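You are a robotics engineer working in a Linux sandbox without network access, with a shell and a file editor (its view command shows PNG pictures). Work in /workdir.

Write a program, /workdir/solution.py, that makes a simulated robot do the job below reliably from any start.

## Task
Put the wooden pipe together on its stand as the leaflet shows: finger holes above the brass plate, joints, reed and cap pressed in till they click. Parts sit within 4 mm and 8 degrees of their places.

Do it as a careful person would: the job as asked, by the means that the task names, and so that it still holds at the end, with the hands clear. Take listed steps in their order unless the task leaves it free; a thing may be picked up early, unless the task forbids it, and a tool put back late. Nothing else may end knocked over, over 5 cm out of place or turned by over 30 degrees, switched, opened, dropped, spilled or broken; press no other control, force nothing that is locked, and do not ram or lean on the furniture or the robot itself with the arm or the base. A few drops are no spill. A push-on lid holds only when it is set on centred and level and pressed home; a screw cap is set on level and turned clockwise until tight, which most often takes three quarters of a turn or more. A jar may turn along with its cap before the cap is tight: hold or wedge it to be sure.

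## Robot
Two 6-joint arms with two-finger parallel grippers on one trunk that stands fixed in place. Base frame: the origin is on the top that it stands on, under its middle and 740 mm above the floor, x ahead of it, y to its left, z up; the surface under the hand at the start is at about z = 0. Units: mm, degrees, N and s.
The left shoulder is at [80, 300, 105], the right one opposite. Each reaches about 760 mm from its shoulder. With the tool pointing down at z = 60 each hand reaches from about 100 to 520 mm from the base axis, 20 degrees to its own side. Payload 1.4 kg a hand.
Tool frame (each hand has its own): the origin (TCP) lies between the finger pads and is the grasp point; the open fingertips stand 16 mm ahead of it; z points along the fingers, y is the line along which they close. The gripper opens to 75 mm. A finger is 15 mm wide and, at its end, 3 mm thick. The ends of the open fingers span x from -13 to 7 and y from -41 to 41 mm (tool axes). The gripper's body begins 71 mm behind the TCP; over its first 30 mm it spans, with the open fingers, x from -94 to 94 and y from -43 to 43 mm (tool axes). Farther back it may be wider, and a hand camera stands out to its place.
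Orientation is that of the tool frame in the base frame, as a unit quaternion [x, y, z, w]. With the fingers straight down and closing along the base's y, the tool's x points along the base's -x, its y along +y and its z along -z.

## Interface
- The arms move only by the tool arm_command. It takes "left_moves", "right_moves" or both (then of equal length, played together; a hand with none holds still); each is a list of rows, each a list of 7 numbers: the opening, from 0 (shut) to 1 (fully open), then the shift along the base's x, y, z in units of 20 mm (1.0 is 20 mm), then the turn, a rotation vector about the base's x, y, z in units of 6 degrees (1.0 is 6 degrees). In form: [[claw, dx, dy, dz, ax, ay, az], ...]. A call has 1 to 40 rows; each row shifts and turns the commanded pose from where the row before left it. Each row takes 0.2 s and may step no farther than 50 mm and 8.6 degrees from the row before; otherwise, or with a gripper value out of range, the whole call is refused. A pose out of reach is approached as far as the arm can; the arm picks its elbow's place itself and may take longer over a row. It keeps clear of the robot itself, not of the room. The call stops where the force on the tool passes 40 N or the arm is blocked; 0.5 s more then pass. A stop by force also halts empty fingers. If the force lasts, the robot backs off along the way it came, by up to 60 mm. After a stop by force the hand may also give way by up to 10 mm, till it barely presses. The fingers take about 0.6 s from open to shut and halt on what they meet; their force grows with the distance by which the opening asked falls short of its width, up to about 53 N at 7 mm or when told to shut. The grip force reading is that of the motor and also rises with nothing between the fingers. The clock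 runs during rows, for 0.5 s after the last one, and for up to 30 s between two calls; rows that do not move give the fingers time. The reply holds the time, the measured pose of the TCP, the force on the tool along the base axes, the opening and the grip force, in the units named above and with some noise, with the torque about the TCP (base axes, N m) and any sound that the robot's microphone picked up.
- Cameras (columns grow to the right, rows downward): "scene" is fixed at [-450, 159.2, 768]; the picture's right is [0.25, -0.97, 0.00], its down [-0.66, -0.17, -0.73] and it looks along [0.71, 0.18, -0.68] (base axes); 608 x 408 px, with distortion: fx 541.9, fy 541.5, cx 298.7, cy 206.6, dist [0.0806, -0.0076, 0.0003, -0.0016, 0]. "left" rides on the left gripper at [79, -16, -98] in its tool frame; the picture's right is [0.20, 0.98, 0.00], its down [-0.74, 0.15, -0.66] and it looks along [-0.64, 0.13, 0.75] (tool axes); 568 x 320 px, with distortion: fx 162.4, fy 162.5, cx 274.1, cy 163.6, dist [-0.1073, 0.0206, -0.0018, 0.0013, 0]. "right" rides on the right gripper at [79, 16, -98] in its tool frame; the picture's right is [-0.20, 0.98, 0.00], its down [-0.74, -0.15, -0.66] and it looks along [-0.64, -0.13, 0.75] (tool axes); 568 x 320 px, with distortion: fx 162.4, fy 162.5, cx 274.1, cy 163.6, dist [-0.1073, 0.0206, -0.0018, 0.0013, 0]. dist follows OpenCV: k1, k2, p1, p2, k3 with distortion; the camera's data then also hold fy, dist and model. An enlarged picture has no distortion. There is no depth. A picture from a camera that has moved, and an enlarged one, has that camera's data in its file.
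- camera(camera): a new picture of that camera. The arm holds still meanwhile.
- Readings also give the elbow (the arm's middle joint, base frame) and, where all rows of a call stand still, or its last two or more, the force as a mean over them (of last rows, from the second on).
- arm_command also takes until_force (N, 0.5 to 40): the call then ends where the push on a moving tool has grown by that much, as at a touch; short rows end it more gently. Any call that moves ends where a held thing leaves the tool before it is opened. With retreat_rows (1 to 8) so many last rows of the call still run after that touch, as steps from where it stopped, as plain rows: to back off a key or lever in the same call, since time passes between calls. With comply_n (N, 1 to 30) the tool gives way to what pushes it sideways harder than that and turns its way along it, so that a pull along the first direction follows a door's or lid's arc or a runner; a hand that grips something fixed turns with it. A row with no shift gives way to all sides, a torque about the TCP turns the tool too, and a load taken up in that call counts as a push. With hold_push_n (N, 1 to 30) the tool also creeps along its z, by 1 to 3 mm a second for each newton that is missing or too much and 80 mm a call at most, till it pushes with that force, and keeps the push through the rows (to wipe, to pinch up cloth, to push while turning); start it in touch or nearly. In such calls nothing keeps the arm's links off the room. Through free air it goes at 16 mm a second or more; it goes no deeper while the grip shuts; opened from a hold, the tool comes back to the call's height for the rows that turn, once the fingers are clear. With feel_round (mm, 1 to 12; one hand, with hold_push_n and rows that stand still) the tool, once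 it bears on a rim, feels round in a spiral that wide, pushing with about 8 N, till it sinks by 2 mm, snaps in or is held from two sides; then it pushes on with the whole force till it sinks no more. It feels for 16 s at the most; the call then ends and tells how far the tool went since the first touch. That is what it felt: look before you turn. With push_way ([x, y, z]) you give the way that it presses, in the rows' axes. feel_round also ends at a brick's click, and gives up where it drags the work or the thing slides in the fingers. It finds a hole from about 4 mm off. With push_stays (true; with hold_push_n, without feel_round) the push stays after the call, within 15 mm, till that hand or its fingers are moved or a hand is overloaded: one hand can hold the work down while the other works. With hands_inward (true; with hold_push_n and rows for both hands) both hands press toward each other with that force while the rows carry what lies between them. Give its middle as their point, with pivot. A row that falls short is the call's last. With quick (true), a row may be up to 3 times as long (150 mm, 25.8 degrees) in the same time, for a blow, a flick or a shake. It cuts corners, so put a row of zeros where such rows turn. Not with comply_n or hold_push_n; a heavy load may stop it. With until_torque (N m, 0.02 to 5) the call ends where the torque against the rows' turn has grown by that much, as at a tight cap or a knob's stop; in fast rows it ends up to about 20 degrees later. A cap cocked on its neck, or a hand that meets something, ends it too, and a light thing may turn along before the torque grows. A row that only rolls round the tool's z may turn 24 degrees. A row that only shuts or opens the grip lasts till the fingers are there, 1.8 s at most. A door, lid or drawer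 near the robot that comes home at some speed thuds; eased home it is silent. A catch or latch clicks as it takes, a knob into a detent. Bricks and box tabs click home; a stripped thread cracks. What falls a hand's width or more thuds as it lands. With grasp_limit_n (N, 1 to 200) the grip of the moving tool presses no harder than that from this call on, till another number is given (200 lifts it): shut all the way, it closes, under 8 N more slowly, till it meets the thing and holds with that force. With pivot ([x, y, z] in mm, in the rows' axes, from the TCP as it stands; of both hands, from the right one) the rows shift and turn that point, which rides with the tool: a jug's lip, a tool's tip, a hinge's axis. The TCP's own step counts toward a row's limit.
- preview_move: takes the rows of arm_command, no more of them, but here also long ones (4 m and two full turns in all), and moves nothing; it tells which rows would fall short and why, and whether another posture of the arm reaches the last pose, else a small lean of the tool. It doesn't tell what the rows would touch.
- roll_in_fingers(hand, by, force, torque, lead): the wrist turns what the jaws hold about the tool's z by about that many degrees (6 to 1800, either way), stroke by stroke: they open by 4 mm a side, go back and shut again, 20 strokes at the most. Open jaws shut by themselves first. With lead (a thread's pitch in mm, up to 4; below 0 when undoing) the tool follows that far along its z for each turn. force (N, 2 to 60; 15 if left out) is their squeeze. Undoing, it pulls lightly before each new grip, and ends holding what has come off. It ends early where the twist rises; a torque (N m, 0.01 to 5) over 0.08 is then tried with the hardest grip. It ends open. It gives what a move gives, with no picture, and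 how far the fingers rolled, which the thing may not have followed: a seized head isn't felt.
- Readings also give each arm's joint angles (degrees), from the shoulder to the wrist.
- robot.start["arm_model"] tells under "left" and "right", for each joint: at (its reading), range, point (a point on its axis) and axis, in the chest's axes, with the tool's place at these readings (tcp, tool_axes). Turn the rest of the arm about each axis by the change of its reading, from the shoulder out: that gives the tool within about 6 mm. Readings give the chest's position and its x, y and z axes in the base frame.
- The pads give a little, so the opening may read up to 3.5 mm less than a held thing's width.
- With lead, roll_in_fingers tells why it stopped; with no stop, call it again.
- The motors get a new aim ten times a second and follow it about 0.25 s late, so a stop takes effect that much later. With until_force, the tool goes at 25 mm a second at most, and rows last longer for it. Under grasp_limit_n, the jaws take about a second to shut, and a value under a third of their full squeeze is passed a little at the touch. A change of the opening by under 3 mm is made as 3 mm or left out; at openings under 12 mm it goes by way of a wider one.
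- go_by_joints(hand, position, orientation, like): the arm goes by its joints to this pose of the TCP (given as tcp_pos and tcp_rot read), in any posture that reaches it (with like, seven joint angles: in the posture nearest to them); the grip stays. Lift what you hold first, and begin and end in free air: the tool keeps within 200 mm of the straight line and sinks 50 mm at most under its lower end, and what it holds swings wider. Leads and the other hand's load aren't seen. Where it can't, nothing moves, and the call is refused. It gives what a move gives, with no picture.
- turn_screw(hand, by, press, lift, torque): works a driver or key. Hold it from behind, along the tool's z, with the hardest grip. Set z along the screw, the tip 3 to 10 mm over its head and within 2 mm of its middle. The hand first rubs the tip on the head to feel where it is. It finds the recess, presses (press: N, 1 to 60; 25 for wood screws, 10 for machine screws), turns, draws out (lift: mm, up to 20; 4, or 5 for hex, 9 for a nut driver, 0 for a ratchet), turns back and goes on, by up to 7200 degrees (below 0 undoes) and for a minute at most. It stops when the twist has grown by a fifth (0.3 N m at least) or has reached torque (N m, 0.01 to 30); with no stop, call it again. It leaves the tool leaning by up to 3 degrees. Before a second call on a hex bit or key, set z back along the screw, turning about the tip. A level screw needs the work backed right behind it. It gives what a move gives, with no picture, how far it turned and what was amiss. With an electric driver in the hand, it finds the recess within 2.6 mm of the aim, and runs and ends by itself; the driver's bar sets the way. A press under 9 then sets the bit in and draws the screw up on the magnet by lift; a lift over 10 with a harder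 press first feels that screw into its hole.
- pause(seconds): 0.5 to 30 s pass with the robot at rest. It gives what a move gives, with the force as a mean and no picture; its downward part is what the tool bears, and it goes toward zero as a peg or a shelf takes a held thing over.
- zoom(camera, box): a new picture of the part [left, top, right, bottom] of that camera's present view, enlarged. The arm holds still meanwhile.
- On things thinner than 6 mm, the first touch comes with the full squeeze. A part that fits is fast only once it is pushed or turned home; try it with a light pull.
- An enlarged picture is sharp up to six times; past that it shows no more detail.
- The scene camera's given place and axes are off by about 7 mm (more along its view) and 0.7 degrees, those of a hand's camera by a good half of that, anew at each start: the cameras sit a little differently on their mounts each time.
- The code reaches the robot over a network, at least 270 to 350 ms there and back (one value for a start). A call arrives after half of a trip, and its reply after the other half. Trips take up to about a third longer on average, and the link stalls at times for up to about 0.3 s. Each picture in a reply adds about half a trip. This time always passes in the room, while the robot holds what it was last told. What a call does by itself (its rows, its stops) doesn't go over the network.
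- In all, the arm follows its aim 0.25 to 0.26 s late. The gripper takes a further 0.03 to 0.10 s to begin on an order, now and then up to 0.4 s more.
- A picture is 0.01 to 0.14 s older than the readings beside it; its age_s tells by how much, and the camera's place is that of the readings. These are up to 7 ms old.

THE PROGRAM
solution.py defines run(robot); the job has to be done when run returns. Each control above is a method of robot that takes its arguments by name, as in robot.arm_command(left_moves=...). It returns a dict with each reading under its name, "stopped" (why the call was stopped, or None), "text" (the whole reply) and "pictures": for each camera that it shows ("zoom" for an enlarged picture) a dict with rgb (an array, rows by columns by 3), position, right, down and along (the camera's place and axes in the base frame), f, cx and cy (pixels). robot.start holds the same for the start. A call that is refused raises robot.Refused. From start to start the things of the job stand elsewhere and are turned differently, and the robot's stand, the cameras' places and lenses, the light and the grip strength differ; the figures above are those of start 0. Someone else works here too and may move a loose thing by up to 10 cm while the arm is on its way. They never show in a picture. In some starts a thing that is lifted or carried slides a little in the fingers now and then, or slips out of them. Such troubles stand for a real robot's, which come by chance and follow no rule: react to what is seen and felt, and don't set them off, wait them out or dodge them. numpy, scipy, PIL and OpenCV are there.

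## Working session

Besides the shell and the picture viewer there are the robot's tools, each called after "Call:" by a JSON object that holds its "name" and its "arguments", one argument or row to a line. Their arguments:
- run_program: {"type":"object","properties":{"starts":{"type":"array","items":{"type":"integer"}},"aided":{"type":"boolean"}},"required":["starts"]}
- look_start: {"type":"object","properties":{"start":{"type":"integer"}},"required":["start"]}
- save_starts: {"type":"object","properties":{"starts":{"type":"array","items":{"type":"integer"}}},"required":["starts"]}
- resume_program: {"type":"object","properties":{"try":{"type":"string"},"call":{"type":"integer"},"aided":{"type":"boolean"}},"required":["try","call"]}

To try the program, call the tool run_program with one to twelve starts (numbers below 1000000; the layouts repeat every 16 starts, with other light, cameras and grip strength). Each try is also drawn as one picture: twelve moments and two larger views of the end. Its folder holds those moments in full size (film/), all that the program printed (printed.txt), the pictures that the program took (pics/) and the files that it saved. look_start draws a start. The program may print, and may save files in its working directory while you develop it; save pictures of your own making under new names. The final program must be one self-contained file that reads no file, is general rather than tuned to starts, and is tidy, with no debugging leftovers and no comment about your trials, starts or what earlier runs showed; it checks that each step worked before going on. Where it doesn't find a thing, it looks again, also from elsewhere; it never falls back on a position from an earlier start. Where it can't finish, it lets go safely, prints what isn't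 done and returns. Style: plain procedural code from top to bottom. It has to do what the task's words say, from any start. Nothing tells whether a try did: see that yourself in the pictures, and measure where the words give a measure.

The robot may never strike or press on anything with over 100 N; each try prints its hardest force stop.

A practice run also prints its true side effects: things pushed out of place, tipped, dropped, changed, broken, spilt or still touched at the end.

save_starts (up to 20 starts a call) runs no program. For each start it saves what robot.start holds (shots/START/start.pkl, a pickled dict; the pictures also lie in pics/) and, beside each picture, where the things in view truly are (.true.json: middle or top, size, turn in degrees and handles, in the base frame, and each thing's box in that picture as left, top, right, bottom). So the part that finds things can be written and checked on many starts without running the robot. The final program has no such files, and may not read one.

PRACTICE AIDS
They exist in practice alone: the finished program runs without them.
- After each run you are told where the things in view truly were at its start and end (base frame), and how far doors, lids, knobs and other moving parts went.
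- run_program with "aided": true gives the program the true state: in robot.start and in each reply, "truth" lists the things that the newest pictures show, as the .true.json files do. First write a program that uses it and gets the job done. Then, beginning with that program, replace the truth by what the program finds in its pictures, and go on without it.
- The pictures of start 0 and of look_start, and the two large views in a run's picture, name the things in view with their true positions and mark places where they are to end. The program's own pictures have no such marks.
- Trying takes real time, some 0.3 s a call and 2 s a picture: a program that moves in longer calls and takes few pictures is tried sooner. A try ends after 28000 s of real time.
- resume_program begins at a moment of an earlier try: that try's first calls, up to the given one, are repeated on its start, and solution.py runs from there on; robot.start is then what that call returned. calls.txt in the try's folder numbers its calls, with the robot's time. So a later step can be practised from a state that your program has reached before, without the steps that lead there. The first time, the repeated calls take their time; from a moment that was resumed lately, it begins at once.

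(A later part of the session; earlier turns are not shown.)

```bash
cd /workdir && cat src/g_find.py src/h_paths.py src/i_moves.py
```

```text
# ---------------------------------------------------------------- finding things

def shades(pic):
    """Brightness, redness and yellowness of each pixel, as logarithms and against the table's."""
    logs = np.log(cv2.GaussianBlur(pic.rgb.astype(np.float32), (0, 0), 1.0) + 12)
    values = logs @ np.array([[1 / 3, 1 / 3, 1 / 3], [1, -1, 0], [0, 1, -1]], np.float32).T
    few = values[::4, ::4].reshape(-1, 3)
    wood = few[(np.abs(few[:, 1] - 0.2) < 0.12) & (np.abs(few[:, 2] - 0.24) < 0.16)]
    return values - (np.median(wood, 0) if len(wood) > 200 else [np.median(few[:, 0]), 0.2, 0.24])


def colour_maps(pic):
    """For each colour, the chance that a pixel has it rather than the table's or another."""
    if pic.colours is None:
        values = shades(pic)
        odds = {name: (1 + np.square((values - np.float32(mean)) / np.float32(spread)).sum(2) / 10) ** -6.5
                / np.float32(np.prod(spread)) for name, (mean, spread) in COLOURS.items()}
        pic.colours = {name: odds[name] / (odds[name] + odds["table"] * (name != "table") + 4) for name in odds}
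        ink = cv2.morphologyEx(values[..., 0], cv2.MORPH_BLACKHAT, np.ones((9, 9))) > 0.5
        pic.colours["white"] *= np.minimum(1, 40 * cv2.GaussianBlur(np.float32(ink), (0, 0), 16))
    return pic.colours


def free_pixels(w, pic, name):
    """A mask without the robot and without the other things that are known."""
    to_camera = inverse(camera_of(w, pic.joints, pic.by_hand))
    mask = np.ones(pic.rgb.shape[:2], np.float32)
    for ball in placed(to_camera, robot_balls(w, pic.joints, pic.opening)):
        if ball[2] > ball[3] + 15:
            cv2.circle(mask, pixels(pic, ball[:3]).astype(int).tolist(), int(ball[3] * pic.focal / ball[2]), 0, -1)
    for other in w.things:
        corners = carry(to_camera @ place_of(w, other), SHAPES[other].corners)
        corners = corners[corners[:, 2] > 10]
        if other != name and not (other == "rack" and name in RACKED) and len(corners):
            cv2.fillConvexPoly(mask, cv2.convexHull(pixels(pic, corners).astype(np.int32)), 0)
    return mask


def colour_match(pic, name, seen, mask):
    """How well a pose has the thing's colours inside and the table's around it."""
    form, maps = SHAPES[name], colour_maps(pic)

    def mean(image, points):
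        return sample(image * mask, pixels(pic, carry(seen, points))).mean(-1)

    colour, points = form.paint[0]
    match = mean(maps[colour], points) * (0.4 + 0.6 * mean(maps["table"] * (1 - maps[colour]), form.halo)
                                          - 0.4 * mean(maps[colour], form.halo))
    for colour, points in form.paint[1:]:
        match = match * (0.6 + 0.4 * mean(maps[colour], points))
    return match


def proposals(w, pic, name, rest, centre, radius, mask):
    """The few poses within radius of centre at which the colours fit best."""
    form, to_camera = SHAPES[name], inverse(camera_of(w, pic.joints, pic.by_hand))
    colour, points = form.paint[0]
    anchor = carry(rest, points[len(points) // 2:])[0]
    step, far = np.clip(form.size / 12, 2.5, 15), radius + form.size
    places = patch(*(np.arange(c - far, c + far, step) for c in centre[:2]), anchor[2])
    places = places[sample(colour_maps(pic)[colour] * mask, pixels(pic, carry(to_camera, places))) > 0.5]
    round_about = rest[2, 2] > 0.9 and form.turned
    yaws = np.arange(0, 360, 60 if round_about else 6 if form.size > 200 else 15)
    poses = pose(np.eye(3), places)[:, None] @ turn(Z, yaws) @ shift(*-anchor) @ rest
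    poses = poses.reshape(-1, 4, 4)
    middles = carry(poses, [form.middle])[:, 0]
    keep = np.linalg.norm(middles[:, :2] - centre[:2], axis=1) < radius
    keep &= within(pic, pixels(pic, carry(to_camera, middles)), 8)
    poses, middles = poses[keep], middles[keep]
    match = np.concatenate([colour_match(pic, name, to_camera @ part, mask)
                            for part in np.array_split(poses, len(poses) // 20000 + 1)])
    best = []
    while len(match) and match.max() > 0.15 and len(best) < (16 if form.size > 200 else 4):
        k = match.argmax()
        best.append(poses[k])
        alike = round_about | ((poses[:, :3, :3] * poses[k, :3, :3]).sum((1, 2)) > 2.7)
        match[alike & (np.linalg.norm(middles - middles[k], axis=1) < min(form.size / 2, 40))] = 0
    return best


def seek(w, pic, name, centre, radius, rests):
    """The best fit of a thing that rests within radius of centre, with its merit; or None."""
    mask, camera, form = free_pixels(w, pic, name), camera_of(w, pic.joints, pic.by_hand), SHAPES[name]
    slack = [3 + form.size / 20] * 2 + [0.5, 0.5, 0.5, 10]

    def fitted(T):
        fit = fit_outline(w, pic, name, *expect(w, pic, new_spot(name, T, slack)), farthest=12)
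        if fit and fit.share > (0.6 if form.size > 60 or name in RACKED else 0.8):
            fit.colour = colour_match(pic, name, fit.seen, mask)
            fit.merit = fit.score + fit.grain + 0.7 * fit.colour
            middle = carry(camera @ fit.seen, [form.middle])[0]
            yaw = gap(camera @ fit.seen, T)[5]
            fit.pose = shift(*middle[:2], 0) @ turn(Z, yaw) @ shift(*-carry(T, [form.middle])[0, :2], 0) @ T
            return fit
        return None

    fits = [fitted(T) for rest in rests for T in proposals(w, pic, name, rest, centre, radius, mask)]
    for _ in range(2):
        fits = sorted(filter(None, fits), key=lambda fit: -fit.merit)
        fits += [fitted(fit.pose) for fit in fits[:2]]
    return max(filter(None, fits), key=lambda fit: fit.merit, default=None)
# ---------------------------------------------------------------- keeping clear

MAST = [lathe((0, 0), (50, 0), (50, 110), (0, 110)),
        block(np.r_[ring(28, 100), ring(150, 700) - [105, 0, 0]])]
PEDESTAL = [lathe((0, -105), (50, -105), (50, 40), (0, 40)), block(mirrored((40, 104, -105), (40, 104, -90)))]
EASEL = [block(np.r_[on_board([-212, 212], [0, 300], 2), patch([-212, 212], [100], 0), patch([-212, 212], [100], 262)]),
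         block(np.r_[patch([-2000, 2000], [130, 900], -50), patch([-2000, 2000], [130, 900], 1500)])]
TIPS = np.tile(FINGER[:, 2] > -12, 2)


def room(solids, T, balls):
    """The gap between each ball and the nearest of these solids."""
    at = (balls[..., :3] - T[:3, 3]) @ T[:3, :3]
    gaps = [np.full(at.shape[:-1], np.inf)]
    for solid in solids:
        if "walls" in solid:
            side = np.stack([np.hypot(at[..., 0], at[..., 1]), at[..., 2]], -1)
            gaps.append((side @ solid["walls"][:, :2].T + solid["walls"][:, 2]).max(-1))
        elif "planes" in solid:
            gaps.append((at @ solid["planes"][:, :3].T + solid["planes"][:, 3]).max(-1))
    return np.min(gaps, 0) - balls[..., 3]


def room_about(w, balls, but=()):
    """The gap between each ball and the things on the table, the mast and the other arm."""
    gaps = np.minimum(room(MAST, np.eye(4), balls), room([w.idle_box], np.eye(4), balls))
    for name in w.things:
        spot, form = spot_of(w, name), SHAPES[name]
        if name == "leaflet":
            gaps = np.minimum(gaps, room(EASEL, spot.pose, balls))
        elif name not in but and not spot.held:
            apart = np.linalg.norm(balls[..., :3] - carry(spot.pose, [form.middle])[0], axis=-1)
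            near = apart < form.size + balls[..., 3] + 40
            gaps[near] = np.minimum(gaps[near], room(form.solids, spot.pose, balls[near]))
    return gaps


def clearance(w, joints, opening):
    """For a row of postures, the room of the fingertips and of all the rest."""
    chain = true_frames(w, joints)
    parts = [finger_balls(opening)]
    for name in w.things:
        if spot_of(w, name).held:
            corners = carry(spot_of(w, name).pose, SHAPES[name].corners)
            parts.append(np.c_[corners, np.ones(len(corners))])
    balls = np.concatenate([placed(chain[:, -1], np.concatenate(parts)), body_balls(w, chain)], 1)
    gaps = room_about(w, balls)
    upper, hand = len(UPPER_ARM), len(UPPER_ARM) + len(FOREARM)
    gaps[:, :-upper] = np.minimum(gaps[:, :-upper], balls[:, :-upper, 2] - balls[:, :-upper, 3] - w.floor)
    own = balls[:, :-hand]
    shoulder = (own[..., :3] - chain[:, 1, None, :3, 3]) @ chain[:, 1, :3, :3]
    shoulder[..., 2] -= np.clip(shoulder[..., 2], 0, 240)
    gaps[:, :-hand] = np.min([gaps[:, :-hand], room(PEDESTAL, w.base, own),
                              np.linalg.norm(shoulder, axis=-1) - 38 - own[..., 3]], 0)
    tips = np.r_[TIPS, np.zeros(gaps.shape[1] - len(TIPS), bool)]
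    return gaps[:, tips].min(1), np.minimum(gaps[:, ~tips].min(1), wrist_radius(joints) / 3 - 8)


def route(w, goal, margin):
    """Postures from the present one to goal that keep clear, by a lazily checked road map; or None."""
    ends = np.array([w.joints, goal])
    weights = np.array([1, 1, 0.8, 0.5, 0.4, 0.25])
    tight = np.minimum(*clearance(w, ends, w.opening)) - 1

    def free(joints):
        away = np.linalg.norm((joints[:, None] - ends) * weights, axis=2)
        return np.minimum(*clearance(w, joints, w.opening)) > np.minimum(margin, (tight + margin / 10 * away).min(1))

    def free_line(a, b):
        return free(np.linspace(a, b, int(np.linalg.norm((b - a) * weights) / 1.5) + 3)[1:-1]).all()

    if free_line(*ends):
        return list(ends)
    share = np.clip(w.random.uniform(-0.4, 1.4, (400, 1)), 0, 1)
    tools = true_tool(w, ends[0] + share * (ends[1] - ends[0]))
    lifts = w.random.normal([0, 0, 90, 0, 0, 0], [50, 50, 60, 10, 10, 10], (400, 6)) * w.random.uniform(0.3, 1.2, (400, 1))
    lifted = joints_for(w, moved(tools, lifts))
    tucked = (ends[0] + share * (ends[1] - ends[0])) * [1, 0.3, 0.3, 0.3, 0.5, 1] + [0, -20, 55, 30, 0, 0]
    nodes = np.r_[lifted, tucked + w.random.normal(0, 15, (400, 6))]
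    nodes = w.random.permutation(nodes[leeway(nodes) > 2])
    nodes = np.r_[ends, nodes[free(nodes)][:150]]
    costs = np.linalg.norm((nodes[:, None] - nodes) * weights, axis=2) ** 1.5 + 25
    checked = set()
    for _ in range(400):
        came_from = dijkstra(costs, indices=0, return_predecessors=True)[1]
        if came_from[1] < 0:
            break
        path = [1]
        while path[0]:
            path.insert(0, came_from[path[0]])
        for a, b in zip(path, path[1:]):
            if (a, b) not in checked and not free_line(nodes[a], nodes[b]):
                costs[a, b] = costs[b, a] = 0
                break
            checked.add((a, b))
        else:
            kept = [0]
            while kept[-1] < len(path) - 1:
                i = kept[-1]
                kept.append(next(j for j in range(len(path) - 1, i, -1)
                                 if j == i + 1 or free_line(nodes[path[i]], nodes[path[j]])))
            return [nodes[path[i]] for i in kept]
    return None
# ---------------------------------------------------------------- moving

MOST_LEAD = np.array([9, 9, 9, 2.5, 2.5, 2.5])  # how far the aim may lie off to make up for friction


def tool_read(reply, hand):
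    return pose(Rotation.from_quat(reply[hand + "_tcp_rot"]).as_matrix(), reply[hand + "_tcp_pos"])


def take_reading(w, reply):
    w.read = tool_read(reply, w.hand)
    w.joints = solve_joints(w.read, w.base)
    w.opening, w.force = reply[w.hand + "_width"], np.array(reply[w.hand + "_ft_force"])
    if any(sound in reply["text"].partition("heard")[2] for sound in ("snap", "click")):
        w.clicked.add(w.part)
    for line in reply["text"].split("\n"):  #DEV
        if line and not line.startswith(("left", "right", "chest", "t:", "stops so")): dbg('TEXT', line[:200])  #DEV


def as_read(w, joints):
    return frames(joints, w.base)[..., -1, :, :]


def lag(w):
    return np.clip(gap(w.aimed, w.read), -MOST_LEAD, MOST_LEAD)


def rows_for(w, aims, stride):
    """Rows that lead the commanded pose through these poses."""
    rows = []
    for before, after in zip([w.aimed, *aims], aims):
        step = gap(after, before)
        count = int(max(np.linalg.norm(step[:3]) / stride, np.linalg.norm(step[3:]) / 8)) + 1
        rows += [[w.claw, *(step[:3] / 20 / count).tolist(), *(step[3:] / 6 / count).tolist()]] * count
    return rows


def command(w, postures, stride=45, lead=np.zeros(6), **options):
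    """Moves through joint postures; false if the arm was stopped or fell short."""
    aims = moved(as_read(w, np.array(postures)), lead)
    rows, w.aimed = rows_for(w, aims, stride), aims[-1]
    for first in range(0, len(rows), 40):
        reply = w.robot.arm_command(**{w.hand + "_moves": rows[first:first + 40]}, **options)
        take_reading(w, reply)
        if reply["stopped"] or "out of reach" in reply["text"]:
            w.aimed = w.read
            return False
    return True


def set_fingers(w, opening, **options):
    w.claw = float(np.clip(opening / 75, 0, 1))
    command(w, [w.joints] * 2, lead=gap(w.aimed, as_read(w, w.joints)), **options)


def travel(w, goal):
    """Goes to a posture by a clear way; false if there is none or the arm does not get there."""
    if leeway(goal) < 0:
        return False
    for margin in w.margin * np.array([1, 0.7, 0.4]):
        path = route(w, goal, margin)
        if path is None:
            continue
        postures = []
        for a, b in zip(path, path[1:]):
            tools = as_read(w, np.linspace(a, b, 9))
            steps = gap(tools[1:], tools[:-1]).reshape(8, 2, 3)
            count = int(np.linalg.norm(steps, axis=2).max(0) @ [8 / 40, 8 / 14] * (w.margin / margin) ** 0.5) + 2
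            share = np.linspace(0, 1, count + 1)[1:, None]
            postures += list(a + (b - a) * (share + share * share * (3 - 2 * share)) / 2)
        rows = rows_for(w, as_read(w, np.array(postures)), 45)
        if "fall short" not in w.robot.preview_move(**{w.hand + "_moves": rows[:40]})["text"]:
            if not command(w, postures):
                break
            if wrist_radius(np.array(path)).min() < 80:  # the hand creeps on after passing near the arm's axis
                take_reading(w, w.robot.pause(seconds=2))
            return True
    w.refused.append(goal)
    return False


def straight(w, tool, stride=8, **options):
    """Moves the tool straight to a true pose."""
    start = true_tool(w, w.joints)
    step = gap(tool, start)
    count = int(max(np.linalg.norm(step[:3]) / stride, np.linalg.norm(step[3:]) / 4)) + 1
    postures = joints_for(w, moved(start, np.linspace(0, 1, count + 1)[1:, None] * step))
    return leeway(postures).min() > -1 and command(w, postures, lead=0.8 * lag(w), **options)


def home_in(w, tool, tolerance=0.7, tries=4):
    """Takes out what friction leaves between the tool and its goal."""
    goal = joints_for(w, tool)
    wish = as_read(w, goal)
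    for _ in range(tries):
        if np.linalg.norm(gap(wish, w.read)[:3]) < tolerance:
            break
        command(w, [goal], lead=np.clip(gap(w.aimed, wish) + 0.7 * gap(wish, w.read), -MOST_LEAD, MOST_LEAD))


def reach(w, tool, stride=8, tolerance=0.7):
    """Goes straight and exactly to a tool pose."""
    done = straight(w, tool, stride)
    if done:
        home_in(w, tool, tolerance)
    return done


def deflection(w, joints, force):
    """How far each joint's aim has to lie off for the tool to push with this force."""
    chain = frames(joints, w.base)
    torques = np.degrees(force @ joint_twists(chain, chain[..., -1, :3, 3])[..., :3, :]) / 1000
    return np.degrees(torques / STIFFNESS)
```

```bash
cd /workdir && cat src/j_look.py src/k_close.py
```

```text
# ---------------------------------------------------------------- looking

ON_TABLE = (60, 60, 0.3, 0.4, 0.4, 30)
IN_HAND = (3, 0.4, 3, 1, 5, 1)
ON_PIPE = (3, 3, 3, 2, 2, 5)
Q1,S1,C1,W1,Q2=0.95,0.5,0.3,14,0.8
WIDE_VIEW = np.array([[-1.1, -1.05, 1], [1.1, -1.05, 1], [-1.1, 0.1, 1], [1.1, 0.1, 1]])


def picture(w, points=None, camera=None):
    """An enlarged picture round some points, by default from the hand and of the table before it."""
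    camera = camera or w.hand
    lens = w.lenses[camera]
    size = np.array(lens["rgb"].shape[1::-1], float)
    if points is None and camera == "scene":
        box = [0, 0, *size]
    else:
        rays = WIDE_VIEW if points is None else carry(inverse(camera_of(w, w.joints, camera != "scene")), points)
        rays = np.clip(rays[:, :2] / np.maximum(rays[:, 2:], 1), -1.5, 1.5)
        square = (rays ** 2).sum(1, keepdims=True)
        uv = rays * (1 + square * (lens["dist"][0] + square * lens["dist"][1])) * lens["f"] + [lens["cx"], lens["cy"]]
        half = size / 2 * np.clip(((np.ptp(uv, axis=0) + 12 * (points is not None)) / size).max(), 1 / 6, 0.75)
        centre = np.clip((uv.min(0) + uv.max(0)) / 2, half, size - half)
        box = [*(centre - half), *(centre + half)]
    reply = w.robot.zoom(camera=camera, box=[round(float(v), 1) for v in box])
    return read_picture(w, reply["pictures"]["zoom"], camera != "scene")


def corners_of(w, name, border=0):
    corners = carry(place_of(w, name), SHAPES[name].corners)
    return corners + border * unit(corners - corners.mean(0))


def middle_of(w, name):
    return carry(place_of(w, name), [SHAPES[name].middle])[0]


def keep(w, name, fit):
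    fit.spot = w.things[name]
    spot_of(w, name).views += 1
    w.sightings.append(fit)


def refind(w, pic, name, expected, spread):
    """Fits a thing whose place in the picture is unsure, from where its colours fit best; or None."""
    guesses = moved(expected, w.random.multivariate_normal(np.zeros(6), 2 * spread, 2000))
    mask = 1
    fits = [fit_outline(w, pic, name, guesses[k], spread, farthest=12)
            for k in np.argsort(-colour_match(pic, name, guesses, mask))[:6]]
    fit = max(fits, key=quality)
    if quality(fit) > Q1 and fit.share > S1 and colour_match(pic, name, fit.seen, mask) > C1:
        return fit
    return None


def observe(w, pic):
    """Refines the estimate with the known things that show, and gives their names."""
    seen = []
    for name in 2 * sorted(w.things, key=lambda name: (name == "leaflet", name != "stand", -SHAPES[name].size)):
        expected, spread = expect(w, pic, spot_of(w, name))
        points, _, share = shown_edges(w, pic, name, expected)
        if name in seen or share < 0.25 or SHAPES[name].size * pic.focal < 12 * np.linalg.norm(expected[:3, 3]):
            continue
        if swim(pic, expected, spread, carry(expected, points).mean(0)) < W1:
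            fit = fit_outline(w, pic, name, expected, spread)
        else:
            fit = refind(w, pic, name, expected, spread) if name != "leaflet" else None
        if quality(fit) > Q2:
            keep(w, name, fit)
            seen.append(name)
            adjust(w)
    return seen


def discover(w, pic, names, centre, radius, dropped=False):
    """Notes those of the named things that are found in a picture."""
    for name in sorted(names, key=lambda name: -SHAPES[name].size):
        rests = SHAPES[name].rests
        if name in RACKED and not dropped:
            if "rack" not in w.things:
                continue
            fit = seek(w, pic, name, place_of(w, "rack")[:3, 3], 70, rests[:1])
        else:
            fit = seek(w, pic, name, centre, radius, rests if dropped else rests[:1])
        if fit: dbg('seek', name, fit.merit, fit.score, fit.grain, fit.colour, fit.share, fit.pose)  #DEV
        if fit and fit.merit > (1.1 if name in RACKED else 1.3) and fit.colour > 0.2:
            note(w, name, fit.pose, ON_TABLE)
            keep(w, name, fit)
            adjust(w)


def go_look(w, target, distance, merit):
    """Brings the hand's camera about that far from a point, to the best place by merit(joints, camera)."""
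    count, draw = 4000, w.random.uniform
    azimuth = bearing(target - w.base[:3, 3]) + draw(-110, 110, count)
    tools = aim(azimuth, draw(0, 80, count)) @ turn(Z, draw(-70, 70, count))
    rays = unit(np.c_[draw(-0.7, 0.7, count), draw(-0.65, -0.3, count), np.ones(count)])
    tools[:, :3, 3] = target - carry(tools @ w.mount, (rays * distance * draw(0.9, 1.3, (count, 1)))[:, None])[:, 0]
    joints = joints_for(w, tools)
    joints = joints[(leeway(joints) > 5) & (wrist_radius(joints) > 85)]
    cameras = camera_of(w, joints)
    score = merit(joints, cameras[:, :3, 3]) - 0.002 * np.abs(joints - w.joints).sum(1)
    order, tries = np.argsort(-score), 0
    for part in np.array_split(order, len(order) // 100 + 1):
        for k in part[np.minimum(*clearance(w, joints[part], w.opening)) > w.margin + 3]:
            line = np.linspace(cameras[k, :3, 3], target, 12)[:-1]
            apart = np.linalg.norm(line - target, axis=1) > 70
            if (room_about(w, np.c_[line, np.full(11, 12)][apart]) > 0).all():
                if travel(w, joints[k]):
                    return True
                tries += 1
                if tries > 4:
                    return False
    return False


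def news(w, name):
    """Merit of a view: how unsure the thing's pose in it is."""
    spot = spot_of(w, name)

    def merit(joints, _):
        by_errors, by_pose = predict(w, joints, True, spot.pose, False)[1:]
        by_errors = by_errors - by_pose @ spot.coupling
        weight = np.diag([3, 3, 1, 2, 2, 2])
        return np.linalg.slogdet(np.eye(6) + weight @ by_errors @ w.spread @ flip(by_errors) @ weight)[1] / 2

    return merit


def from_side(target, azimuth, elevation):
    """Merit of a view: how near it is to a direction."""
    wish = (turn(Z, azimuth) @ turn(Y, -elevation))[:3, 0]
    return lambda _, eyes: 4 * unit(eyes - target) @ wish


def search(w, names, centre, width, views, dropped=False):
    """Looks over the table, most of all within width of centre, till the named things are found."""
    cells = patch(*(np.arange(c - 620, c + 621, 40) for c in w.base[:2, 3]), 0)
    reach = np.linalg.norm(cells[:, :2] - w.base[:2, 3], axis=1)
    cells = cells[(reach < 620) & (reach > 70) & (room_about(w, np.c_[cells, np.zeros(len(cells))], w.things) > 0)]
    need = 1 / (1 + (np.linalg.norm(cells[:, :2] - centre[:2], axis=1) / width) ** 4)
    nearby = np.linalg.norm(cells[:, None] - cells, axis=2) < 110
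    for _ in range(views):
        missing = [name for name in names if name not in w.things]
        if not missing:
            break
        k = np.argmax(nearby @ need)
        target = place_of(w, "rack")[:3, 3] if set(missing) <= set(RACKED) and not dropped else cells[k]
        need[nearby[k]] *= 0.7
        if go_look(w, target, 280, from_side(target, w.random.uniform(0, 360), 75)):
            pic = picture(w)
            observe(w, pic)
            discover(w, pic, missing, w.base[:3, 3], 640, dropped)
            at = carry(inverse(camera_of(w, pic.joints)), cells)
            shown = within(pic, pixels(pic, at), 15) * sample(free_pixels(w, pic, None), pixels(pic, at))
            need *= 1 - 0.85 * shown * (np.linalg.norm(at, axis=1) < 430)
    return all(name in w.things for name in names)


def calibrate(w, views):
    """Looks at the stand from postures that tell most about the arm."""
    pics = []
    for _ in range(views):
        if go_look(w, middle_of(w, "stand"), 260, news(w, "stand")):
            pics.append(picture(w))
            observe(w, pics[-1])
            discover(w, pics[-1], [name for name in SHAPES if name not in w.things], w.base[:3, 3], 640)
    choose_twin(w, "stand", pics)
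# ---------------------------------------------------------------- looking closely

def quality(fit):
    return fit.score + fit.grain if fit and fit.count > 20 else 0


def loose_fit(w, pic, name, T):
    spot = spot_of(w, name)
    slack = np.minimum(spot.slack, [5, 5, 5, 10, 10, 10])
    return fit_outline(w, pic, name, *expect(w, pic, new_spot(name, T, slack, spot.held)))


def recheck(w, pic, name):
    """Finds a thing again that may have shifted a little; false if it does not show there."""
    spot = spot_of(w, name)
    expected, spread = expect(w, pic, spot)
    near, far = fit_outline(w, pic, name, expected, spread), loose_fit(w, pic, name, spot.pose)
    fit = far if quality(far) > quality(near) + 0.1 else near
    if quality(fit) < 0.8:
        dbg('recheck', name, 'hand' if pic.by_hand else 'scene', 'FAIL', quality(near), quality(far), fit and fit.count)  #DEV
        return False
    miss = fit.offset - gap(expected, fit.about)
    surprise = miss @ np.linalg.solve(spread + np.linalg.inv(fit.information), miss)
    before = place_of(w, name)  #DEV
    if surprise > 20:
        note(w, name, spot.pose, spot.slack, spot.held)
    keep(w, name, fit)
    adjust(w)
    dbg('recheck', name, 'hand' if pic.by_hand else 'scene', quality(near), quality(far), fit.count, 'surprise', surprise, gap(place_of(w, name), before))  #DEV
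    return True


def check(w, names, points=None):
    """Looks at things with the hand's camera and, if it can, the scene's; true if each shows in one."""
    seen = set()
    for name in names[:1] if points is not None else names:
        region = corners_of(w, name, 8) if points is None else points
        for camera in (w.hand, "scene"):
            eye = camera_of(w, w.joints, camera != "scene")
            lens = w.lenses[camera]
            at = carry(inverse(eye), region)
            inside = (np.abs(at[:, :2]) < at[:, 2:] * [lens["cx"], lens["cy"]] / lens["f"]).all(1)
            if camera != "scene" or np.mean(inside & in_sight(w, name, region, eye[:3, 3], w.joints, w.opening)) > 0.2:
                pic = picture(w, region, camera)
                seen |= {other for other in ([name] if points is None else names) if recheck(w, pic, other)}
    return seen >= set(names)


def choose_twin(w, name, pics):
    """Settles which way round a nearly symmetric thing is."""
    if name not in TWINS or not pics:
        return
    spot = spot_of(w, name)
    fits = [[loose_fit(w, pic, name, spot.pose @ twin) for pic in pics] for twin in TWINS[name]]
    merits = [sum(quality(fit) + colour_match(pic, name, fit.seen, 1) for fit, pic in zip(row, pics) if fit)
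              for row in fits]
    best = int(np.argmax(merits))
    dbg('twins', name, ' '.join('%.2f' % m for m in merits))  #DEV
    if best:
        note(w, name, spot.pose @ TWINS[name][best], spot.slack, spot.held)
        for fit in fits[best]:
            if quality(fit) > 0.8:
                keep(w, name, fit)
        adjust(w)


def spin_estimate(w, name, angle):
    spot, spin = spot_of(w, name), turn(Z, angle)
    spot.pose, spot.guess = spot.pose @ spin, spot.guess @ spin
    for fit in w.sightings:
        if fit.spot == w.things[name]:
            fit.about = fit.about @ spin


def find_holes(w, pic, name):
    """Turns the estimate of a joint to where its finger holes show; false if they don't."""
    fit = fit_outline(w, pic, name, *expect(w, pic, spot_of(w, name)))
    if quality(fit) < 0.8:
        return False
    camera, angles = camera_of(w, pic.joints, pic.by_hand), np.arange(0, 360, 1.0)
    spots = turn(Z, angles[:, None]) @ shift(0, -np.array(HOLES[name])[:, 0], np.array(HOLES[name])[:, 1])
    disc = ring(2.2, 0, 8)[:, [0, 2, 1]]
    points = carry(spots, np.r_[disc, disc / 2, disc / 2 + 7 * UP, disc / 2 - 7 * UP])
    uv = pixels(pic, carry(fit.seen, points.reshape(-1, 3))).reshape(points.shape[:-1] + (2,))
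    light = np.log(sample(pic.tones, uv)[..., 0] + 10)
    contrast = np.minimum(light[..., 16:24].mean(-1), light[..., 24:].mean(-1)) - light[..., :16].mean(-1)
    centres = spots[..., :3, 3]
    facing = (unit(inverse(fit.seen)[:3, 3] - centres) * -spots[..., :3, 1]).sum(-1)
    shown = in_sight(w, name, carry(camera @ fit.seen, centres.reshape(-1, 3)), camera[:3, 3],
                     pic.joints, pic.opening).reshape(facing.shape)
    shown &= (facing > 0.2) & within(pic, uv).all(-1)
    dark = (contrast * shown).sum(1) / np.maximum(shown.sum(1), 2)
    k = dark.argmax()
    dbg('holes', name, k, dark[k], facing[k].mean(), shown[k].sum())  #DEV
    if dark[k] < 0.6 or facing[k].mean() < 0.35:
        if dark[k] < 0.3 and (shown[0] * facing[0]).mean() > 0.55:
            w.faced.discard(name)
        return False
    around = np.arange(-20, 21)
    angle = k + np.average(around, weights=np.maximum(dark[(k + around) % 360] - 0.6 * dark[k], 0))
    spin_estimate(w, name, angle)
    w.faced.add(name)
    dbg('holes at', wrap(angle), 'yaw', bearing(place_of(w, name)[:3, 0]), 'stand', bearing(place_of(w, "stand")[:3, 0]))  #DEV
    return True


def inspect(w, name, elevation=55):
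    """Looks at a thing from two sides; false if it is not where it was."""
    pics, azimuth = [], bearing(w.base[:3, 3] - middle_of(w, name))
    for side in (-50, 50):
        target = middle_of(w, name)
        if go_look(w, target, 130 + SHAPES[name].size, from_side(target, azimuth + side, elevation)):
            pic = picture(w, corners_of(w, name, 12))
            if recheck(w, pic, name):
                pics.append(pic)
                if name in HOLES:
                    find_holes(w, pic, name)
    choose_twin(w, name, pics)
    if name == "reed" and len(pics) == 2:
        w.faced.add(name)
    return bool(pics)


def forget(w, name):
    w.last_seen[name] = middle_of(w, name)
    w.faced.discard(name)
    del w.things[name]


def locate(w, name):
    """Makes sure where a loose thing is, searching for it if it has gone."""
    for _ in range(4):
        if name not in w.things:
            search(w, [name], w.last_seen.get(name, w.base[:3, 3]), 120, 14, dropped=name in w.handled)
        if name in w.things:
            if inspect(w, name):
                return True
            forget(w, name)
    return False
```

```bash
cd /workdir && cat src/l_grasp.py src/m_fit.py src/z_run.py
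```

```text
# ---------------------------------------------------------------- grasping

AZIMUTHS = np.arange(0, 360, 10)
BACK, SPARE = 45, 16  # the fingers come from so far back, so much wider than the part


def grasps(name, spins):
    """Tool poses in a part's frame: a row for each direction round it, a column for each style."""
    tilt, height, roll = grid(np.arange(0, 121, 7.5), HOLDS[name].heights, [0, 180])
    x, z = HOLDS[name].pinch
    return shift(0, 0, height) @ aim(np.asarray(spins)[:, None], tilt) @ turn(Z, roll) @ shift(-x, 0, -z)


def ease(w, name, T, grips, rise, any_side=False):
    """How well the hand can come, take a part at T and rise, for each grasp; -inf where it can't."""
    trial = SimpleNamespace(**{**vars(w), "things": dict(w.things), "spots": list(w.spots)})
    note(trial, name, T, ON_PIPE)
    tools = T @ grips
    joints = joints_for(w, np.array([tools, tools @ shift(0, 0, -BACK), shift(0, 0, rise) @ tools]))
    play = leeway(joints).min(0)
    reached, out = play > 3, np.full(play.shape, -np.inf)
    if reached.any():
        joints = joints[:, reached]
        gaps = clearance(trial, joints.reshape(-1, 6), HOLDS[name].width + SPARE)
        tips, rest = np.reshape(gaps, (2, 3, -1)).min(1)
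        cost = 2 * np.exp(-play[reached] / 10) + np.exp(-tips / 2) + 3 * np.exp(-rest / 6) + np.abs(joints[0, :, 4]) / 150
        for posture in w.refused:
            cost += 2 * np.exp(-np.linalg.norm(joints[1:] - posture, axis=2).min(0) / 25)
        out[reached] = np.where((tips > -0.5) & (rest > 3), -cost, -np.inf)
    if name == "reed" and not any_side:  # fingers that come steeply down have to close across its flat side
        askew = 1 - np.abs(grips[..., 1, 1])
        out -= np.where((grips[..., 2, 0] < 0.7) & (askew > 0.25), np.inf, 0.2 * askew)
    return out


def strength(w, tools):
    """Merit of tool poses for pressing down: the joints give little, and their aims stay in range."""
    joints = joints_for(w, tools)
    give = deflection(w, joints, -UP)
    merit = sum(0.4 * (leeway(joints + force * give) > 0) for force in range(16, 41, 4)) - 2.8
    return merit - np.nan_to_num(np.abs(give).sum(-1))


def spins_for(T):
    """From where a part can be taken: all round if it stands, else from above."""
    return AZIMUTHS if abs(T[2, 2]) > 0.7 else [bearing(-T[2, :3])]


def holding(w, name):
    return -5 < w.opening - HOLDS[name].width < 3


def take(w, name, grip):
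    """Closes the fingers on a part, after a last look; false if it has moved or is not between them."""
    before = place_of(w, name)
    set_fingers(w, HOLDS[name].width + SPARE)
    if not travel(w, joints_for(w, before @ grip @ shift(0, 0, -BACK))) or not check(w, [name]):
        return False
    tool = place_of(w, name) @ grip
    if np.abs(gap(tool, before @ grip)).max() > 8:
        return False
    if straight(w, tool @ shift(0, 0, -BACK + 12)) and reach(w, tool):
        set_fingers(w, 0, grasp_limit_n=HOLDS[name].squeeze)
        dbg('gripped', w.opening, gap(true_tool(w, w.joints), tool))  #DEV
        if holding(w, name):
            held = inverse(true_tool(w, w.joints)) @ place_of(w, name)
            note(w, name, shift(0, -carry(held, [UP * HOLDS[name].heights[0]])[0, 1], 0) @ held, IN_HAND, held=True)
            w.handled.add(name)
            return True
    back_off(w, name)
    return False


def back_off(w, name):
    set_fingers(w, HOLDS[name].width + SPARE)
    straight(w, true_tool(w, w.joints) @ shift(0, 0, -BACK), 6)


def yaw_of(T):
    return bearing(T[..., :3, 0])


def wished_yaw(w, name):
    """The thick joint has to face as the stand does, and what it carries as it does."""
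    return yaw_of(place_of(w, "thick joint" if name in RACKED else "stand"))


def facing_error(w, name, yaw):
    """How far a part with that yaw has yet to turn."""
    return wrap(wished_yaw(w, name) - yaw, 180 if name == "reed" else 360)


def place_for(w, name, height, yaw=0):
    """The part upright at a height over the foot of what it goes on."""
    under = place_of(w, STEPS[name].on)
    top = carry(under, [UP * SHAPES[STEPS[name].on].height])[0]
    return shift(*top[:2], under[2, 3] + height) @ turn(Z, yaw)


def room_for(w, name, places):
    corners = SHAPES[name].corners
    return room_about(w, placed(places, np.c_[corners, np.zeros(len(corners))]), [name]).min(-1)


def free_places(w, name, T):
    """The part resting as at T, at clear places between those where things have stood."""
    form, count = SHAPES[name], 400
    corners = w.table[w.random.integers(len(w.table), size=(count, 3))]
    x, y = (w.random.dirichlet([1, 1, 1], count)[..., None] * corners).sum(1).T
    T = shift(*-carry(T, [form.middle])[0, :2], -carry(T, form.corners)[:, 2].min()) @ T
    places = shift(x, y, 0) @ turn(Z, w.random.uniform(0, 360, count)) @ T
    return places[room_for(w, name, places) > 30]


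def plan_carry(w, name):
    """The best grasp, and either the yaw that the part gets on the pipe or a better place to take it from."""
    T, rule = place_of(w, name), STEPS[name]
    spins = spins_for(T)
    grips = grasps(name, spins)
    taking = ease(w, name, T, grips, 40)
    seated = place_for(w, name, rule.seat, wished_yaw(w, name))
    putting = ease(w, name, seated, grasps(name, AZIMUTHS), rule.entry - rule.seat + 20)
    putting -= 0.4 * np.abs(grips[0, :, 2, 2] + 0.85) + 0.5 * (grips[0, :, 2, 0] > 0.1)
    if rule.clicks and name not in HOLES:
        putting += strength(w, seated @ grasps(name, AZIMUTHS))
    yaws = wished_yaw(w, name) + AZIMUTHS - np.array(spins)[:, None]
    merit = taking[:, None] + putting
    if name in w.faced:
        errors = np.abs(facing_error(w, name, yaws))[..., None]
        merit -= np.sqrt(errors) / 20 + 0.6 * (errors > 1) * (name in RACKED)
    i, j, k = np.unravel_index(merit.argmax(), merit.shape)
    dbg('plan', name, merit.max(), 'pick', taking[i, k], 'put', putting[j, k], 'spin', spins[i], 'az', AZIMUTHS[j], 'tilt', np.degrees(np.arccos(-grips[0, k, 2, 2])), 'roll', k % 2 * 180, 'h', HOLDS[name].heights[k // 2 % len(HOLDS[name].heights)], 'feasible', np.isfinite(taking).sum(), np.isfinite(putting).sum())  #DEV
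    if np.isfinite(merit.max()):
        return SimpleNamespace(grip=grips[i, k], yaw=yaws[i, j], relay=None)
    best, plan = -np.inf, None
    for place in free_places(w, name, T)[:60 if len(spins) == 1 else 8]:
        there = ease(w, name, place, grips, 40)
        merit = taking + there + (there + putting.max(0)).max()
        if merit.max() > best:
            best, plan = merit.max(), SimpleNamespace(grip=grips.reshape(-1, 4, 4)[merit.argmax()], relay=place)
    dbg('relay', best, plan and plan.relay)  #DEV
    return plan
# ---------------------------------------------------------------- fitting the parts

def height_of(w, name):
    return place_of(w, name)[2, 3] - place_of(w, STEPS[name].on)[2, 3]


def tool_for(w, name, height, yaw, aside=(0, 0)):
    return shift(*aside, 0) @ place_for(w, name, height, yaw) @ inverse(spot_of(w, name).pose)


def line_up(w, name, yaw, height):
    """Brings the held part exactly over its place."""
    on = STEPS[name].on
    for _ in range(5):
        rim = place_for(w, name, SHAPES[on].height)
        if not holding(w, name) or not check(w, [name, on], carry(rim, sleeve(22, -16, 26 + height - SHAPES[on].height))):
            return False
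        tool = tool_for(w, name, height, yaw)
        miss = np.linalg.norm(gap(tool, true_tool(w, w.joints))[:2])
        dbg('miss', gap(tool, true_tool(w, w.joints)))  #DEV
        if not reach(w, tool, 4):
            return False
        if miss < 1.5:
            break
    return miss < 4


def bear_down(w, most, depth):
    """Pushes straight down, harder and harder, till a click, a force or a depth. The soft joints get aims to suit."""
    start, trim, clicked = true_tool(w, w.joints), solve_joints(w.aimed, w.base) - w.joints, set(w.clicked)
    goal, rest = w.joints, w.force[2]
    for force in np.arange(2.5, 1.5 * most, 2.5):
        aim_at = goal + trim + deflection(w, goal, -force * UP)
        done = leeway(aim_at) > -2 and command(w, [aim_at], 4)
        sunk, load = start[2, 3] - true_tool(w, w.joints)[2, 3], w.force[2] - np.clip(rest, -2, 2)
        goal = joints_for(w, shift(0, 0, -sunk) @ start)
        trim += (goal - w.joints) * [0.2, 0.2, 0.2, 0.6, 0.6, 0.6]
        dbg('bear', force, gap(true_tool(w, w.joints), start), 'F', w.force, 'w', w.opening, done)  #DEV
        if not done or w.clicked > clicked or sunk - FLEX * load > depth or load > most + 2:
            break
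    eased = joints_for(w, shift(0, 0, -sunk + 0.5 * FLEX * max(load, 0)) @ start)
    command(w, np.linspace(solve_joints(w.aimed, w.base), eased, 5)[1:], 4)
    dbg('eased', gap(true_tool(w, w.joints), start), 'F', w.force)  #DEV


def lower(w, tool):
    """Lets the hand straight down to a pose, or till the part meets something."""
    left, lead = true_tool(w, w.joints)[2, 3] - tool[2, 3], 0.8 * lag(w)
    while left > 0.5:
        lead[2] = np.clip(0.6 * lag(w)[2], -2.5, 2.5)
        done = command(w, [joints_for(w, shift(0, 0, max(left - 3.5, 0)) @ tool)], 2, lead)
        before, left = left, true_tool(w, w.joints)[2, 3] - tool[2, 3]
        dbg('lower', gap(true_tool(w, w.joints), tool), 'F', w.force)  #DEV
        if not done or before - left < 1 or w.force[2] > 8:
            break


def insert(w, name, yaw):
    """Sets the held part into or onto its place, as far as it goes lightly."""
    rule = STEPS[name]
    rim = SHAPES[rule.on].height
    if rule.entry > rim + 1 and not (line_up(w, name, yaw, rule.entry + 6)
                                     and straight(w, tool_for(w, name, rim + 6, yaw), 3, until_force=8)):
        return False
    for aside in np.r_[[[0, 0]] * 2, ring(1.2, 0, 4)[:, :2], ring(2.2, 0, 6)[:, :2]]:
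        if not line_up(w, name, yaw, rim + 6):
            return False
        reach(w, tool_for(w, name, rim + 1.5, yaw, aside), 3, 0.35)
        lower(w, tool_for(w, name, rule.seat, yaw, aside))
        if height_of(w, name) > rule.seat + 1.5:
            bear_down(w, 3, height_of(w, name) - rule.seat)
        dbg('inserted', name, height_of(w, name), aside)  #DEV
        if height_of(w, name) < rim - 4:
            return True
        straight(w, tool_for(w, name, rim + 6, yaw), 4)
    return False


def press_home(w, name):
    """Presses the held part in till it clicks."""
    if name not in w.clicked:
        set_fingers(w, 0, grasp_limit_n=60)
        bear_down(w, 32, height_of(w, name) - STEPS[name].seat + 4)


def leave_on_pipe(w, name):
    """Lets go of a part on the pipe. It can't be lower than its seat, however far the fingers slid."""
    note(w, name, shift(0, 0, max(0, STEPS[name].seat - height_of(w, name))) @ place_of(w, name), ON_PIPE)
    back_off(w, name)


def set_down(w, name, T):
    """Puts the held part down gently at T, on the table or in the rack."""
    if not travel(w, joints_for(w, shift(0, 0, 40) @ T @ inverse(spot_of(w, name).pose))) or not holding(w, name):
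        return
    check(w, [name])
    tool = T @ inverse(spot_of(w, name).pose)
    reach(w, shift(0, 0, 22 if name in RACKED else 6) @ tool, 5)
    lower(w, shift(0, 0, -1) @ tool)
    note(w, name, T, ON_TABLE)
    back_off(w, name)


def bring(w, name, plan):
    """Carries a part from where it lies to the pipe, or else to where it is easier to take."""
    rule = STEPS[name]
    if not take(w, name, plan.grip):
        return
    origin = place_of(w, name)
    if origin[2, 2] < 0.7 and name in HOLES:
        w.faced.discard(name)  # a lying joint may have rolled
    straight(w, shift(0, 0, 40) @ true_tool(w, w.joints), 6)
    if holding(w, name):
        check(w, [name])
        if plan.relay is not None:
            set_down(w, name, plan.relay)
        elif (travel(w, joints_for(w, tool_for(w, name, rule.entry + 20, plan.yaw))) and holding(w, name)
              and check(w, [name]) and insert(w, name, plan.yaw)):
            if name == "cap" or (name == "reed" and abs(facing_error(w, name, plan.yaw)) < 3):
                press_home(w, name)
            leave_on_pipe(w, name)
    if spot_of(w, name).held and holding(w, name):
        straight(w, shift(0, 0, max(0, rule.entry + 20 - height_of(w, name)) * on_pipe(w, name, 50)) @ true_tool(w, w.joints), 4)
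        for T in [origin, *free_places(w, name, origin)[:20]]:
            if spot_of(w, name).held and holding(w, name):
                set_down(w, name, T)
    if spot_of(w, name).held:
        if holding(w, name):
            raise RuntimeError("There is no clear way to put the " + name + " down.")
        print("The", name, "slipped out of the fingers.")
        forget(w, name)


def make_room(w):
    """Sets a stand that is too near the arm for it to get over the pipe a little farther out."""
    T = place_of(w, "stand")
    outward = T[:3, 3] - w.base[:3, 3]
    if np.hypot(*outward[:2]) > 235:
        return
    turns = np.arange(-50, 51, 10)
    places = shift(*(42 * turn(Z, bearing(outward) + turns)[:, :3, 0]).T) @ T
    gaps = room_for(w, "stand", places)
    place = places[np.argmax(np.minimum(gaps, 25) + 60 * np.cos(np.radians(turns)) - 1000 * (gaps < 6))]
    grips = grasps("stand", AZIMUTHS).reshape(-1, 4, 4)
    merit = ease(w, "stand", T, grips, 15) + ease(w, "stand", place, grips, 15) + 2 * strength(w, T @ grips)
    dbg('room', gaps, merit.max(), place)  #DEV
    if gaps.max() >= 6 and np.isfinite(merit.max()) and take(w, "stand", grips[merit.argmax()]):
        held = inverse(spot_of(w, "stand").pose)
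        if straight(w, shift(0, 0, 12) @ T @ held, 3):
            reach(w, shift(0, 0, 12) @ place @ held, 4)
        now = place_of(w, "stand")
        now[2, 3] = 0
        lower(w, now @ held)
        note(w, "stand", shift(*now[:3, 3]) @ turn(Z, yaw_of(now)), ON_TABLE)
        back_off(w, "stand")
    locate(w, "stand")


def measure_facing(w, name):
    """Looks at an upright joint from round about till it is known which way it faces."""
    if name not in HOLES:
        return name in w.faced
    target = middle_of(w, name)
    near = bearing(w.base[:3, 3] - target)
    joints = [joint for joint in HOLES if joint == name or (joint in w.things and on_pipe(w, joint) and on_pipe(w, name))]
    for side in [yaw_of(place_of(w, name)) - 90] * (name in w.faced) + [near, near + 100, near - 100]:
        if go_look(w, target, 170, from_side(target, side, 20)):
            for joint in joints:
                for camera in (w.hand, "scene"):
                    pic = picture(w, corners_of(w, joint, 8), camera)
                    if recheck(w, pic, joint) and find_holes(w, pic, joint):
                        break
        if name in w.faced:
            return True
    return False


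def stroke(w, name, angle):
    """Turns an upright part where it stands, by the angle or by as much of it as the arm can."""
    T = place_of(w, name)
    grips = grasps(name, AZIMUTHS)
    each, merit, merits = ease(w, name, T, grips, 0, any_side=True), ease(w, name, T, grips, 0), []
    for count in range(1, int(abs(angle) // 10) + 2):
        merit = np.minimum(merit, np.roll(each, -count * int(np.sign(angle)), 0))
        merits.append(merit + min(10 * count, abs(angle)) / 40 + 1.5 * (10 * count > abs(angle) - 1))
    count, i, k = np.unravel_index(np.argmax(merits), np.shape(merits))
    angle = np.clip(angle, -10 * (count + 1), 10 * (count + 1))
    dbg('stroke', angle, np.max(merits), 'az', AZIMUTHS[i], 'tilt', np.degrees(np.arccos(-grips[0, k, 2, 2])))  #DEV
    if not np.isfinite(np.max(merits)) or not take(w, name, grips[i, k]):
        return False
    axis = shift(*middle_of(w, name))
    tools = axis @ turn(Z, np.linspace(0, angle, int(abs(angle) / 3) + 3)) @ inverse(axis) @ true_tool(w, w.joints)
    if command(w, joints_for(w, tools), lead=0.5 * lag(w)):
        home_in(w, tools[-1])
    dbg('turned', gap(true_tool(w, w.joints), tools[-1]), 'F', w.force)  #DEV
    note(w, name, place_of(w, name), ON_PIPE)
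    back_off(w, name)
    if name in w.clicked:
        for other in w.clicked - {name}:
            spin_estimate(w, other, angle)
    return True


def face(w, name):
    """Turns a joint on the pipe till its finger holes are over the plate, or the reed till its flat side is."""
    for _ in range(10):
        if name not in w.faced or abs(facing_error(w, name, yaw_of(place_of(w, name)))) < 30:
            measure_facing(w, name)
        error = facing_error(w, name, yaw_of(place_of(w, name))) if name in w.faced else 100
        dbg('facing error', error)  #DEV
        if abs(error) < 2.5:
            return True
        if not stroke(w, name, error) and name == "reed":
            break
    return False


def press(w, name):
    """Takes a part that sits loosely on the pipe and presses it in."""
    T, grips = place_of(w, name), grasps(name, AZIMUTHS)
    merit = ease(w, name, T, grips, 0) + strength(w, T @ grips)
    i, k = np.unravel_index(merit.argmax(), merit.shape)
    dbg('press', merit.max(), 'az', AZIMUTHS[i], 'tilt', np.degrees(np.arccos(-grips[0, k, 2, 2])))  #DEV
    if np.isfinite(merit.max()) and take(w, name, grips[i, k]):
        press_home(w, name)
        leave_on_pipe(w, name)


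def on_pipe(w, name, play=25):
    """Whether a part is thought to be upright on the pipe, no more than play above its seat."""
    if name not in w.things or STEPS[name].on not in w.things:
        return False
    T = place_of(w, name)
    miss = gap(T, place_for(w, name, STEPS[name].seat))
    return np.linalg.norm(miss[:2]) < 8 and -4 < miss[2] < play and T[2, 2] > 0.95


def turn_for_reed(w):
    """Turns the pipe on its peg, if need be, so that the fingers can bring the reed to it by its flat sides."""
    angle = wrap(bearing(place_of(w, "stand")[:3, 3] - w.base[:3, 3]) - wished_yaw(w, "reed"), 180)
    if abs(angle) > 60:
        stroke(w, "slim joint", angle - 35 * np.sign(angle))


def fetch(w, name):
    """Finds a part and brings it to the pipe. A part in the rack is first turned there, so that it arrives facing right."""
    for _ in range(8):
        if not locate(w, name):
            return
        racked = name in RACKED and place_of(w, name)[2, 2] > 0.7
        if on_pipe(w, name):
            return
        if racked and name not in w.faced and not measure_facing(w, name) and stroke(w, name, 120):
            continue
        plan = plan_carry(w, name)
        if plan and racked and plan.relay is None and name in w.faced:
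            error = facing_error(w, name, plan.yaw)
            if abs(error) > 1 and stroke(w, name, error):
                continue
        if plan:
            bring(w, name, plan)
        if on_pipe(w, name):
            return


def fit_part(w, name):
    """One step of the leaflet, tried till it is seen to be done."""
    w.part, rule = name, STEPS[name]
    for _ in range(7):
        if not on_pipe(w, name):
            if name == "reed":
                turn_for_reed(w)
            fetch(w, name)
            if not on_pipe(w, name):
                return False
        if not inspect(w, name, 20):
            forget(w, name)
            continue
        dbg('on pipe', name, gap(place_of(w, name), place_for(w, name, rule.seat))[:3], 'tilt', np.degrees(np.arccos(min(place_of(w, name)[2, 2], 1))))  #DEV
        if on_pipe(w, name, 2.5) and (name in w.clicked or not rule.clicks):
            return True
        if on_pipe(w, name) and rule.clicks and (name == "cap" or face(w, name) or name == "reed"):
            press(w, name)
    return False
# ---------------------------------------------------------------- the job

def begin(robot, hand):
    """All that is known at the start, for working with one hand."""
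    start, other = robot.start, {"left": "right", "right": "left"}[hand]
    bases = {"left": shift(60, 300, 105), "right": shift(60, -300, 105)}
    cameras = {name: pose(Rotation.from_matrix(np.array([p["right"], p["down"], p["along"]]).T).as_matrix(),
                          p["position"]) for name, p in start["pictures"].items()}
    w = SimpleNamespace(
        robot=robot, hand=hand, base=bases[hand], aimed=tool_read(start, hand), claw=1.0, clicked=set(), part=None, refused=[],
        mount=inverse(tool_read(start, hand)) @ cameras[hand], scene=cameras["scene"], errors=ERRORS,
        spread=np.diag(ERROR_SPREAD ** 2), spots=[], things={}, sightings=[], faced=set(), handled=set(), last_seen={}, floor=120, margin=20,
        lenses=start["pictures"], random=np.random.default_rng(0))
    take_reading(w, start)
    chain = frames(solve_joints(tool_read(start, other), bases[other]), bases[other])
    w.idle = np.r_[placed(chain[-1], finger_balls(75)), body_balls(w, chain)]
    ends = (w.idle[:, :3] - w.idle[:, 3:]).min(0) * [1, 1, 0], (w.idle[:, :3] + w.idle[:, 3:]).max(0)
    w.idle_box = block(np.column_stack(grid(*np.transpose(ends))))
    return w


def survey(robot):
    """Chooses the hand that the things lie before, calibrates it and finds them all."""
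    for hand in ("left", "right"):
        w = begin(robot, hand)
        pic = picture(w, camera="scene")
        discover(w, pic, ["leaflet", "stand", "rack", "bell"], np.array([300, 0, 0]), 750)
        centre = np.mean([carry(place_of(w, name), [[0, -300 * (name == "leaflet"), 0]])[0] for name in w.things]
                         or [w.base[:3, 3] + [250, 0, 0]], axis=0)
        if centre[1] * w.base[1, 3] > 0:
            break
    straight(w, shift(0, 0, 150 - true_tool(w, w.joints)[2, 3]) @ true_tool(w, w.joints), 15)
    if search(w, ["leaflet", "stand"], centre, 250, 20):
        calibrate(w, 8)
        for _ in range(3):
            w.floor = 0 if search(w, SHAPES, centre, 300, 20) else 70
            for name in [name for name in w.things if name != "leaflet" and spot_of(w, name).views < 2]:
                if not inspect(w, name):
                    forget(w, name)
    w.floor, w.margin = 0, 15
    w.table = np.array([middle_of(w, name)[:2] for name in w.things if name != "leaflet"])
    return w


def run(robot):
    w, undone = survey(robot), list(STEPS)
    try:
        if "stand" in w.things:
            make_room(w)
        while "stand" in w.things and undone and fit_part(w, undone[0]):
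            undone.pop(0)
        if not undone and not face(w, "thick joint"):
            undone.append("finger holes over the plate")
    except (RuntimeError, robot.Refused) as trouble:
        print(trouble)
    print("Not done: " + ", ".join(undone) + "." if undone else "The pipe is together.")
    return w  #DEV
```

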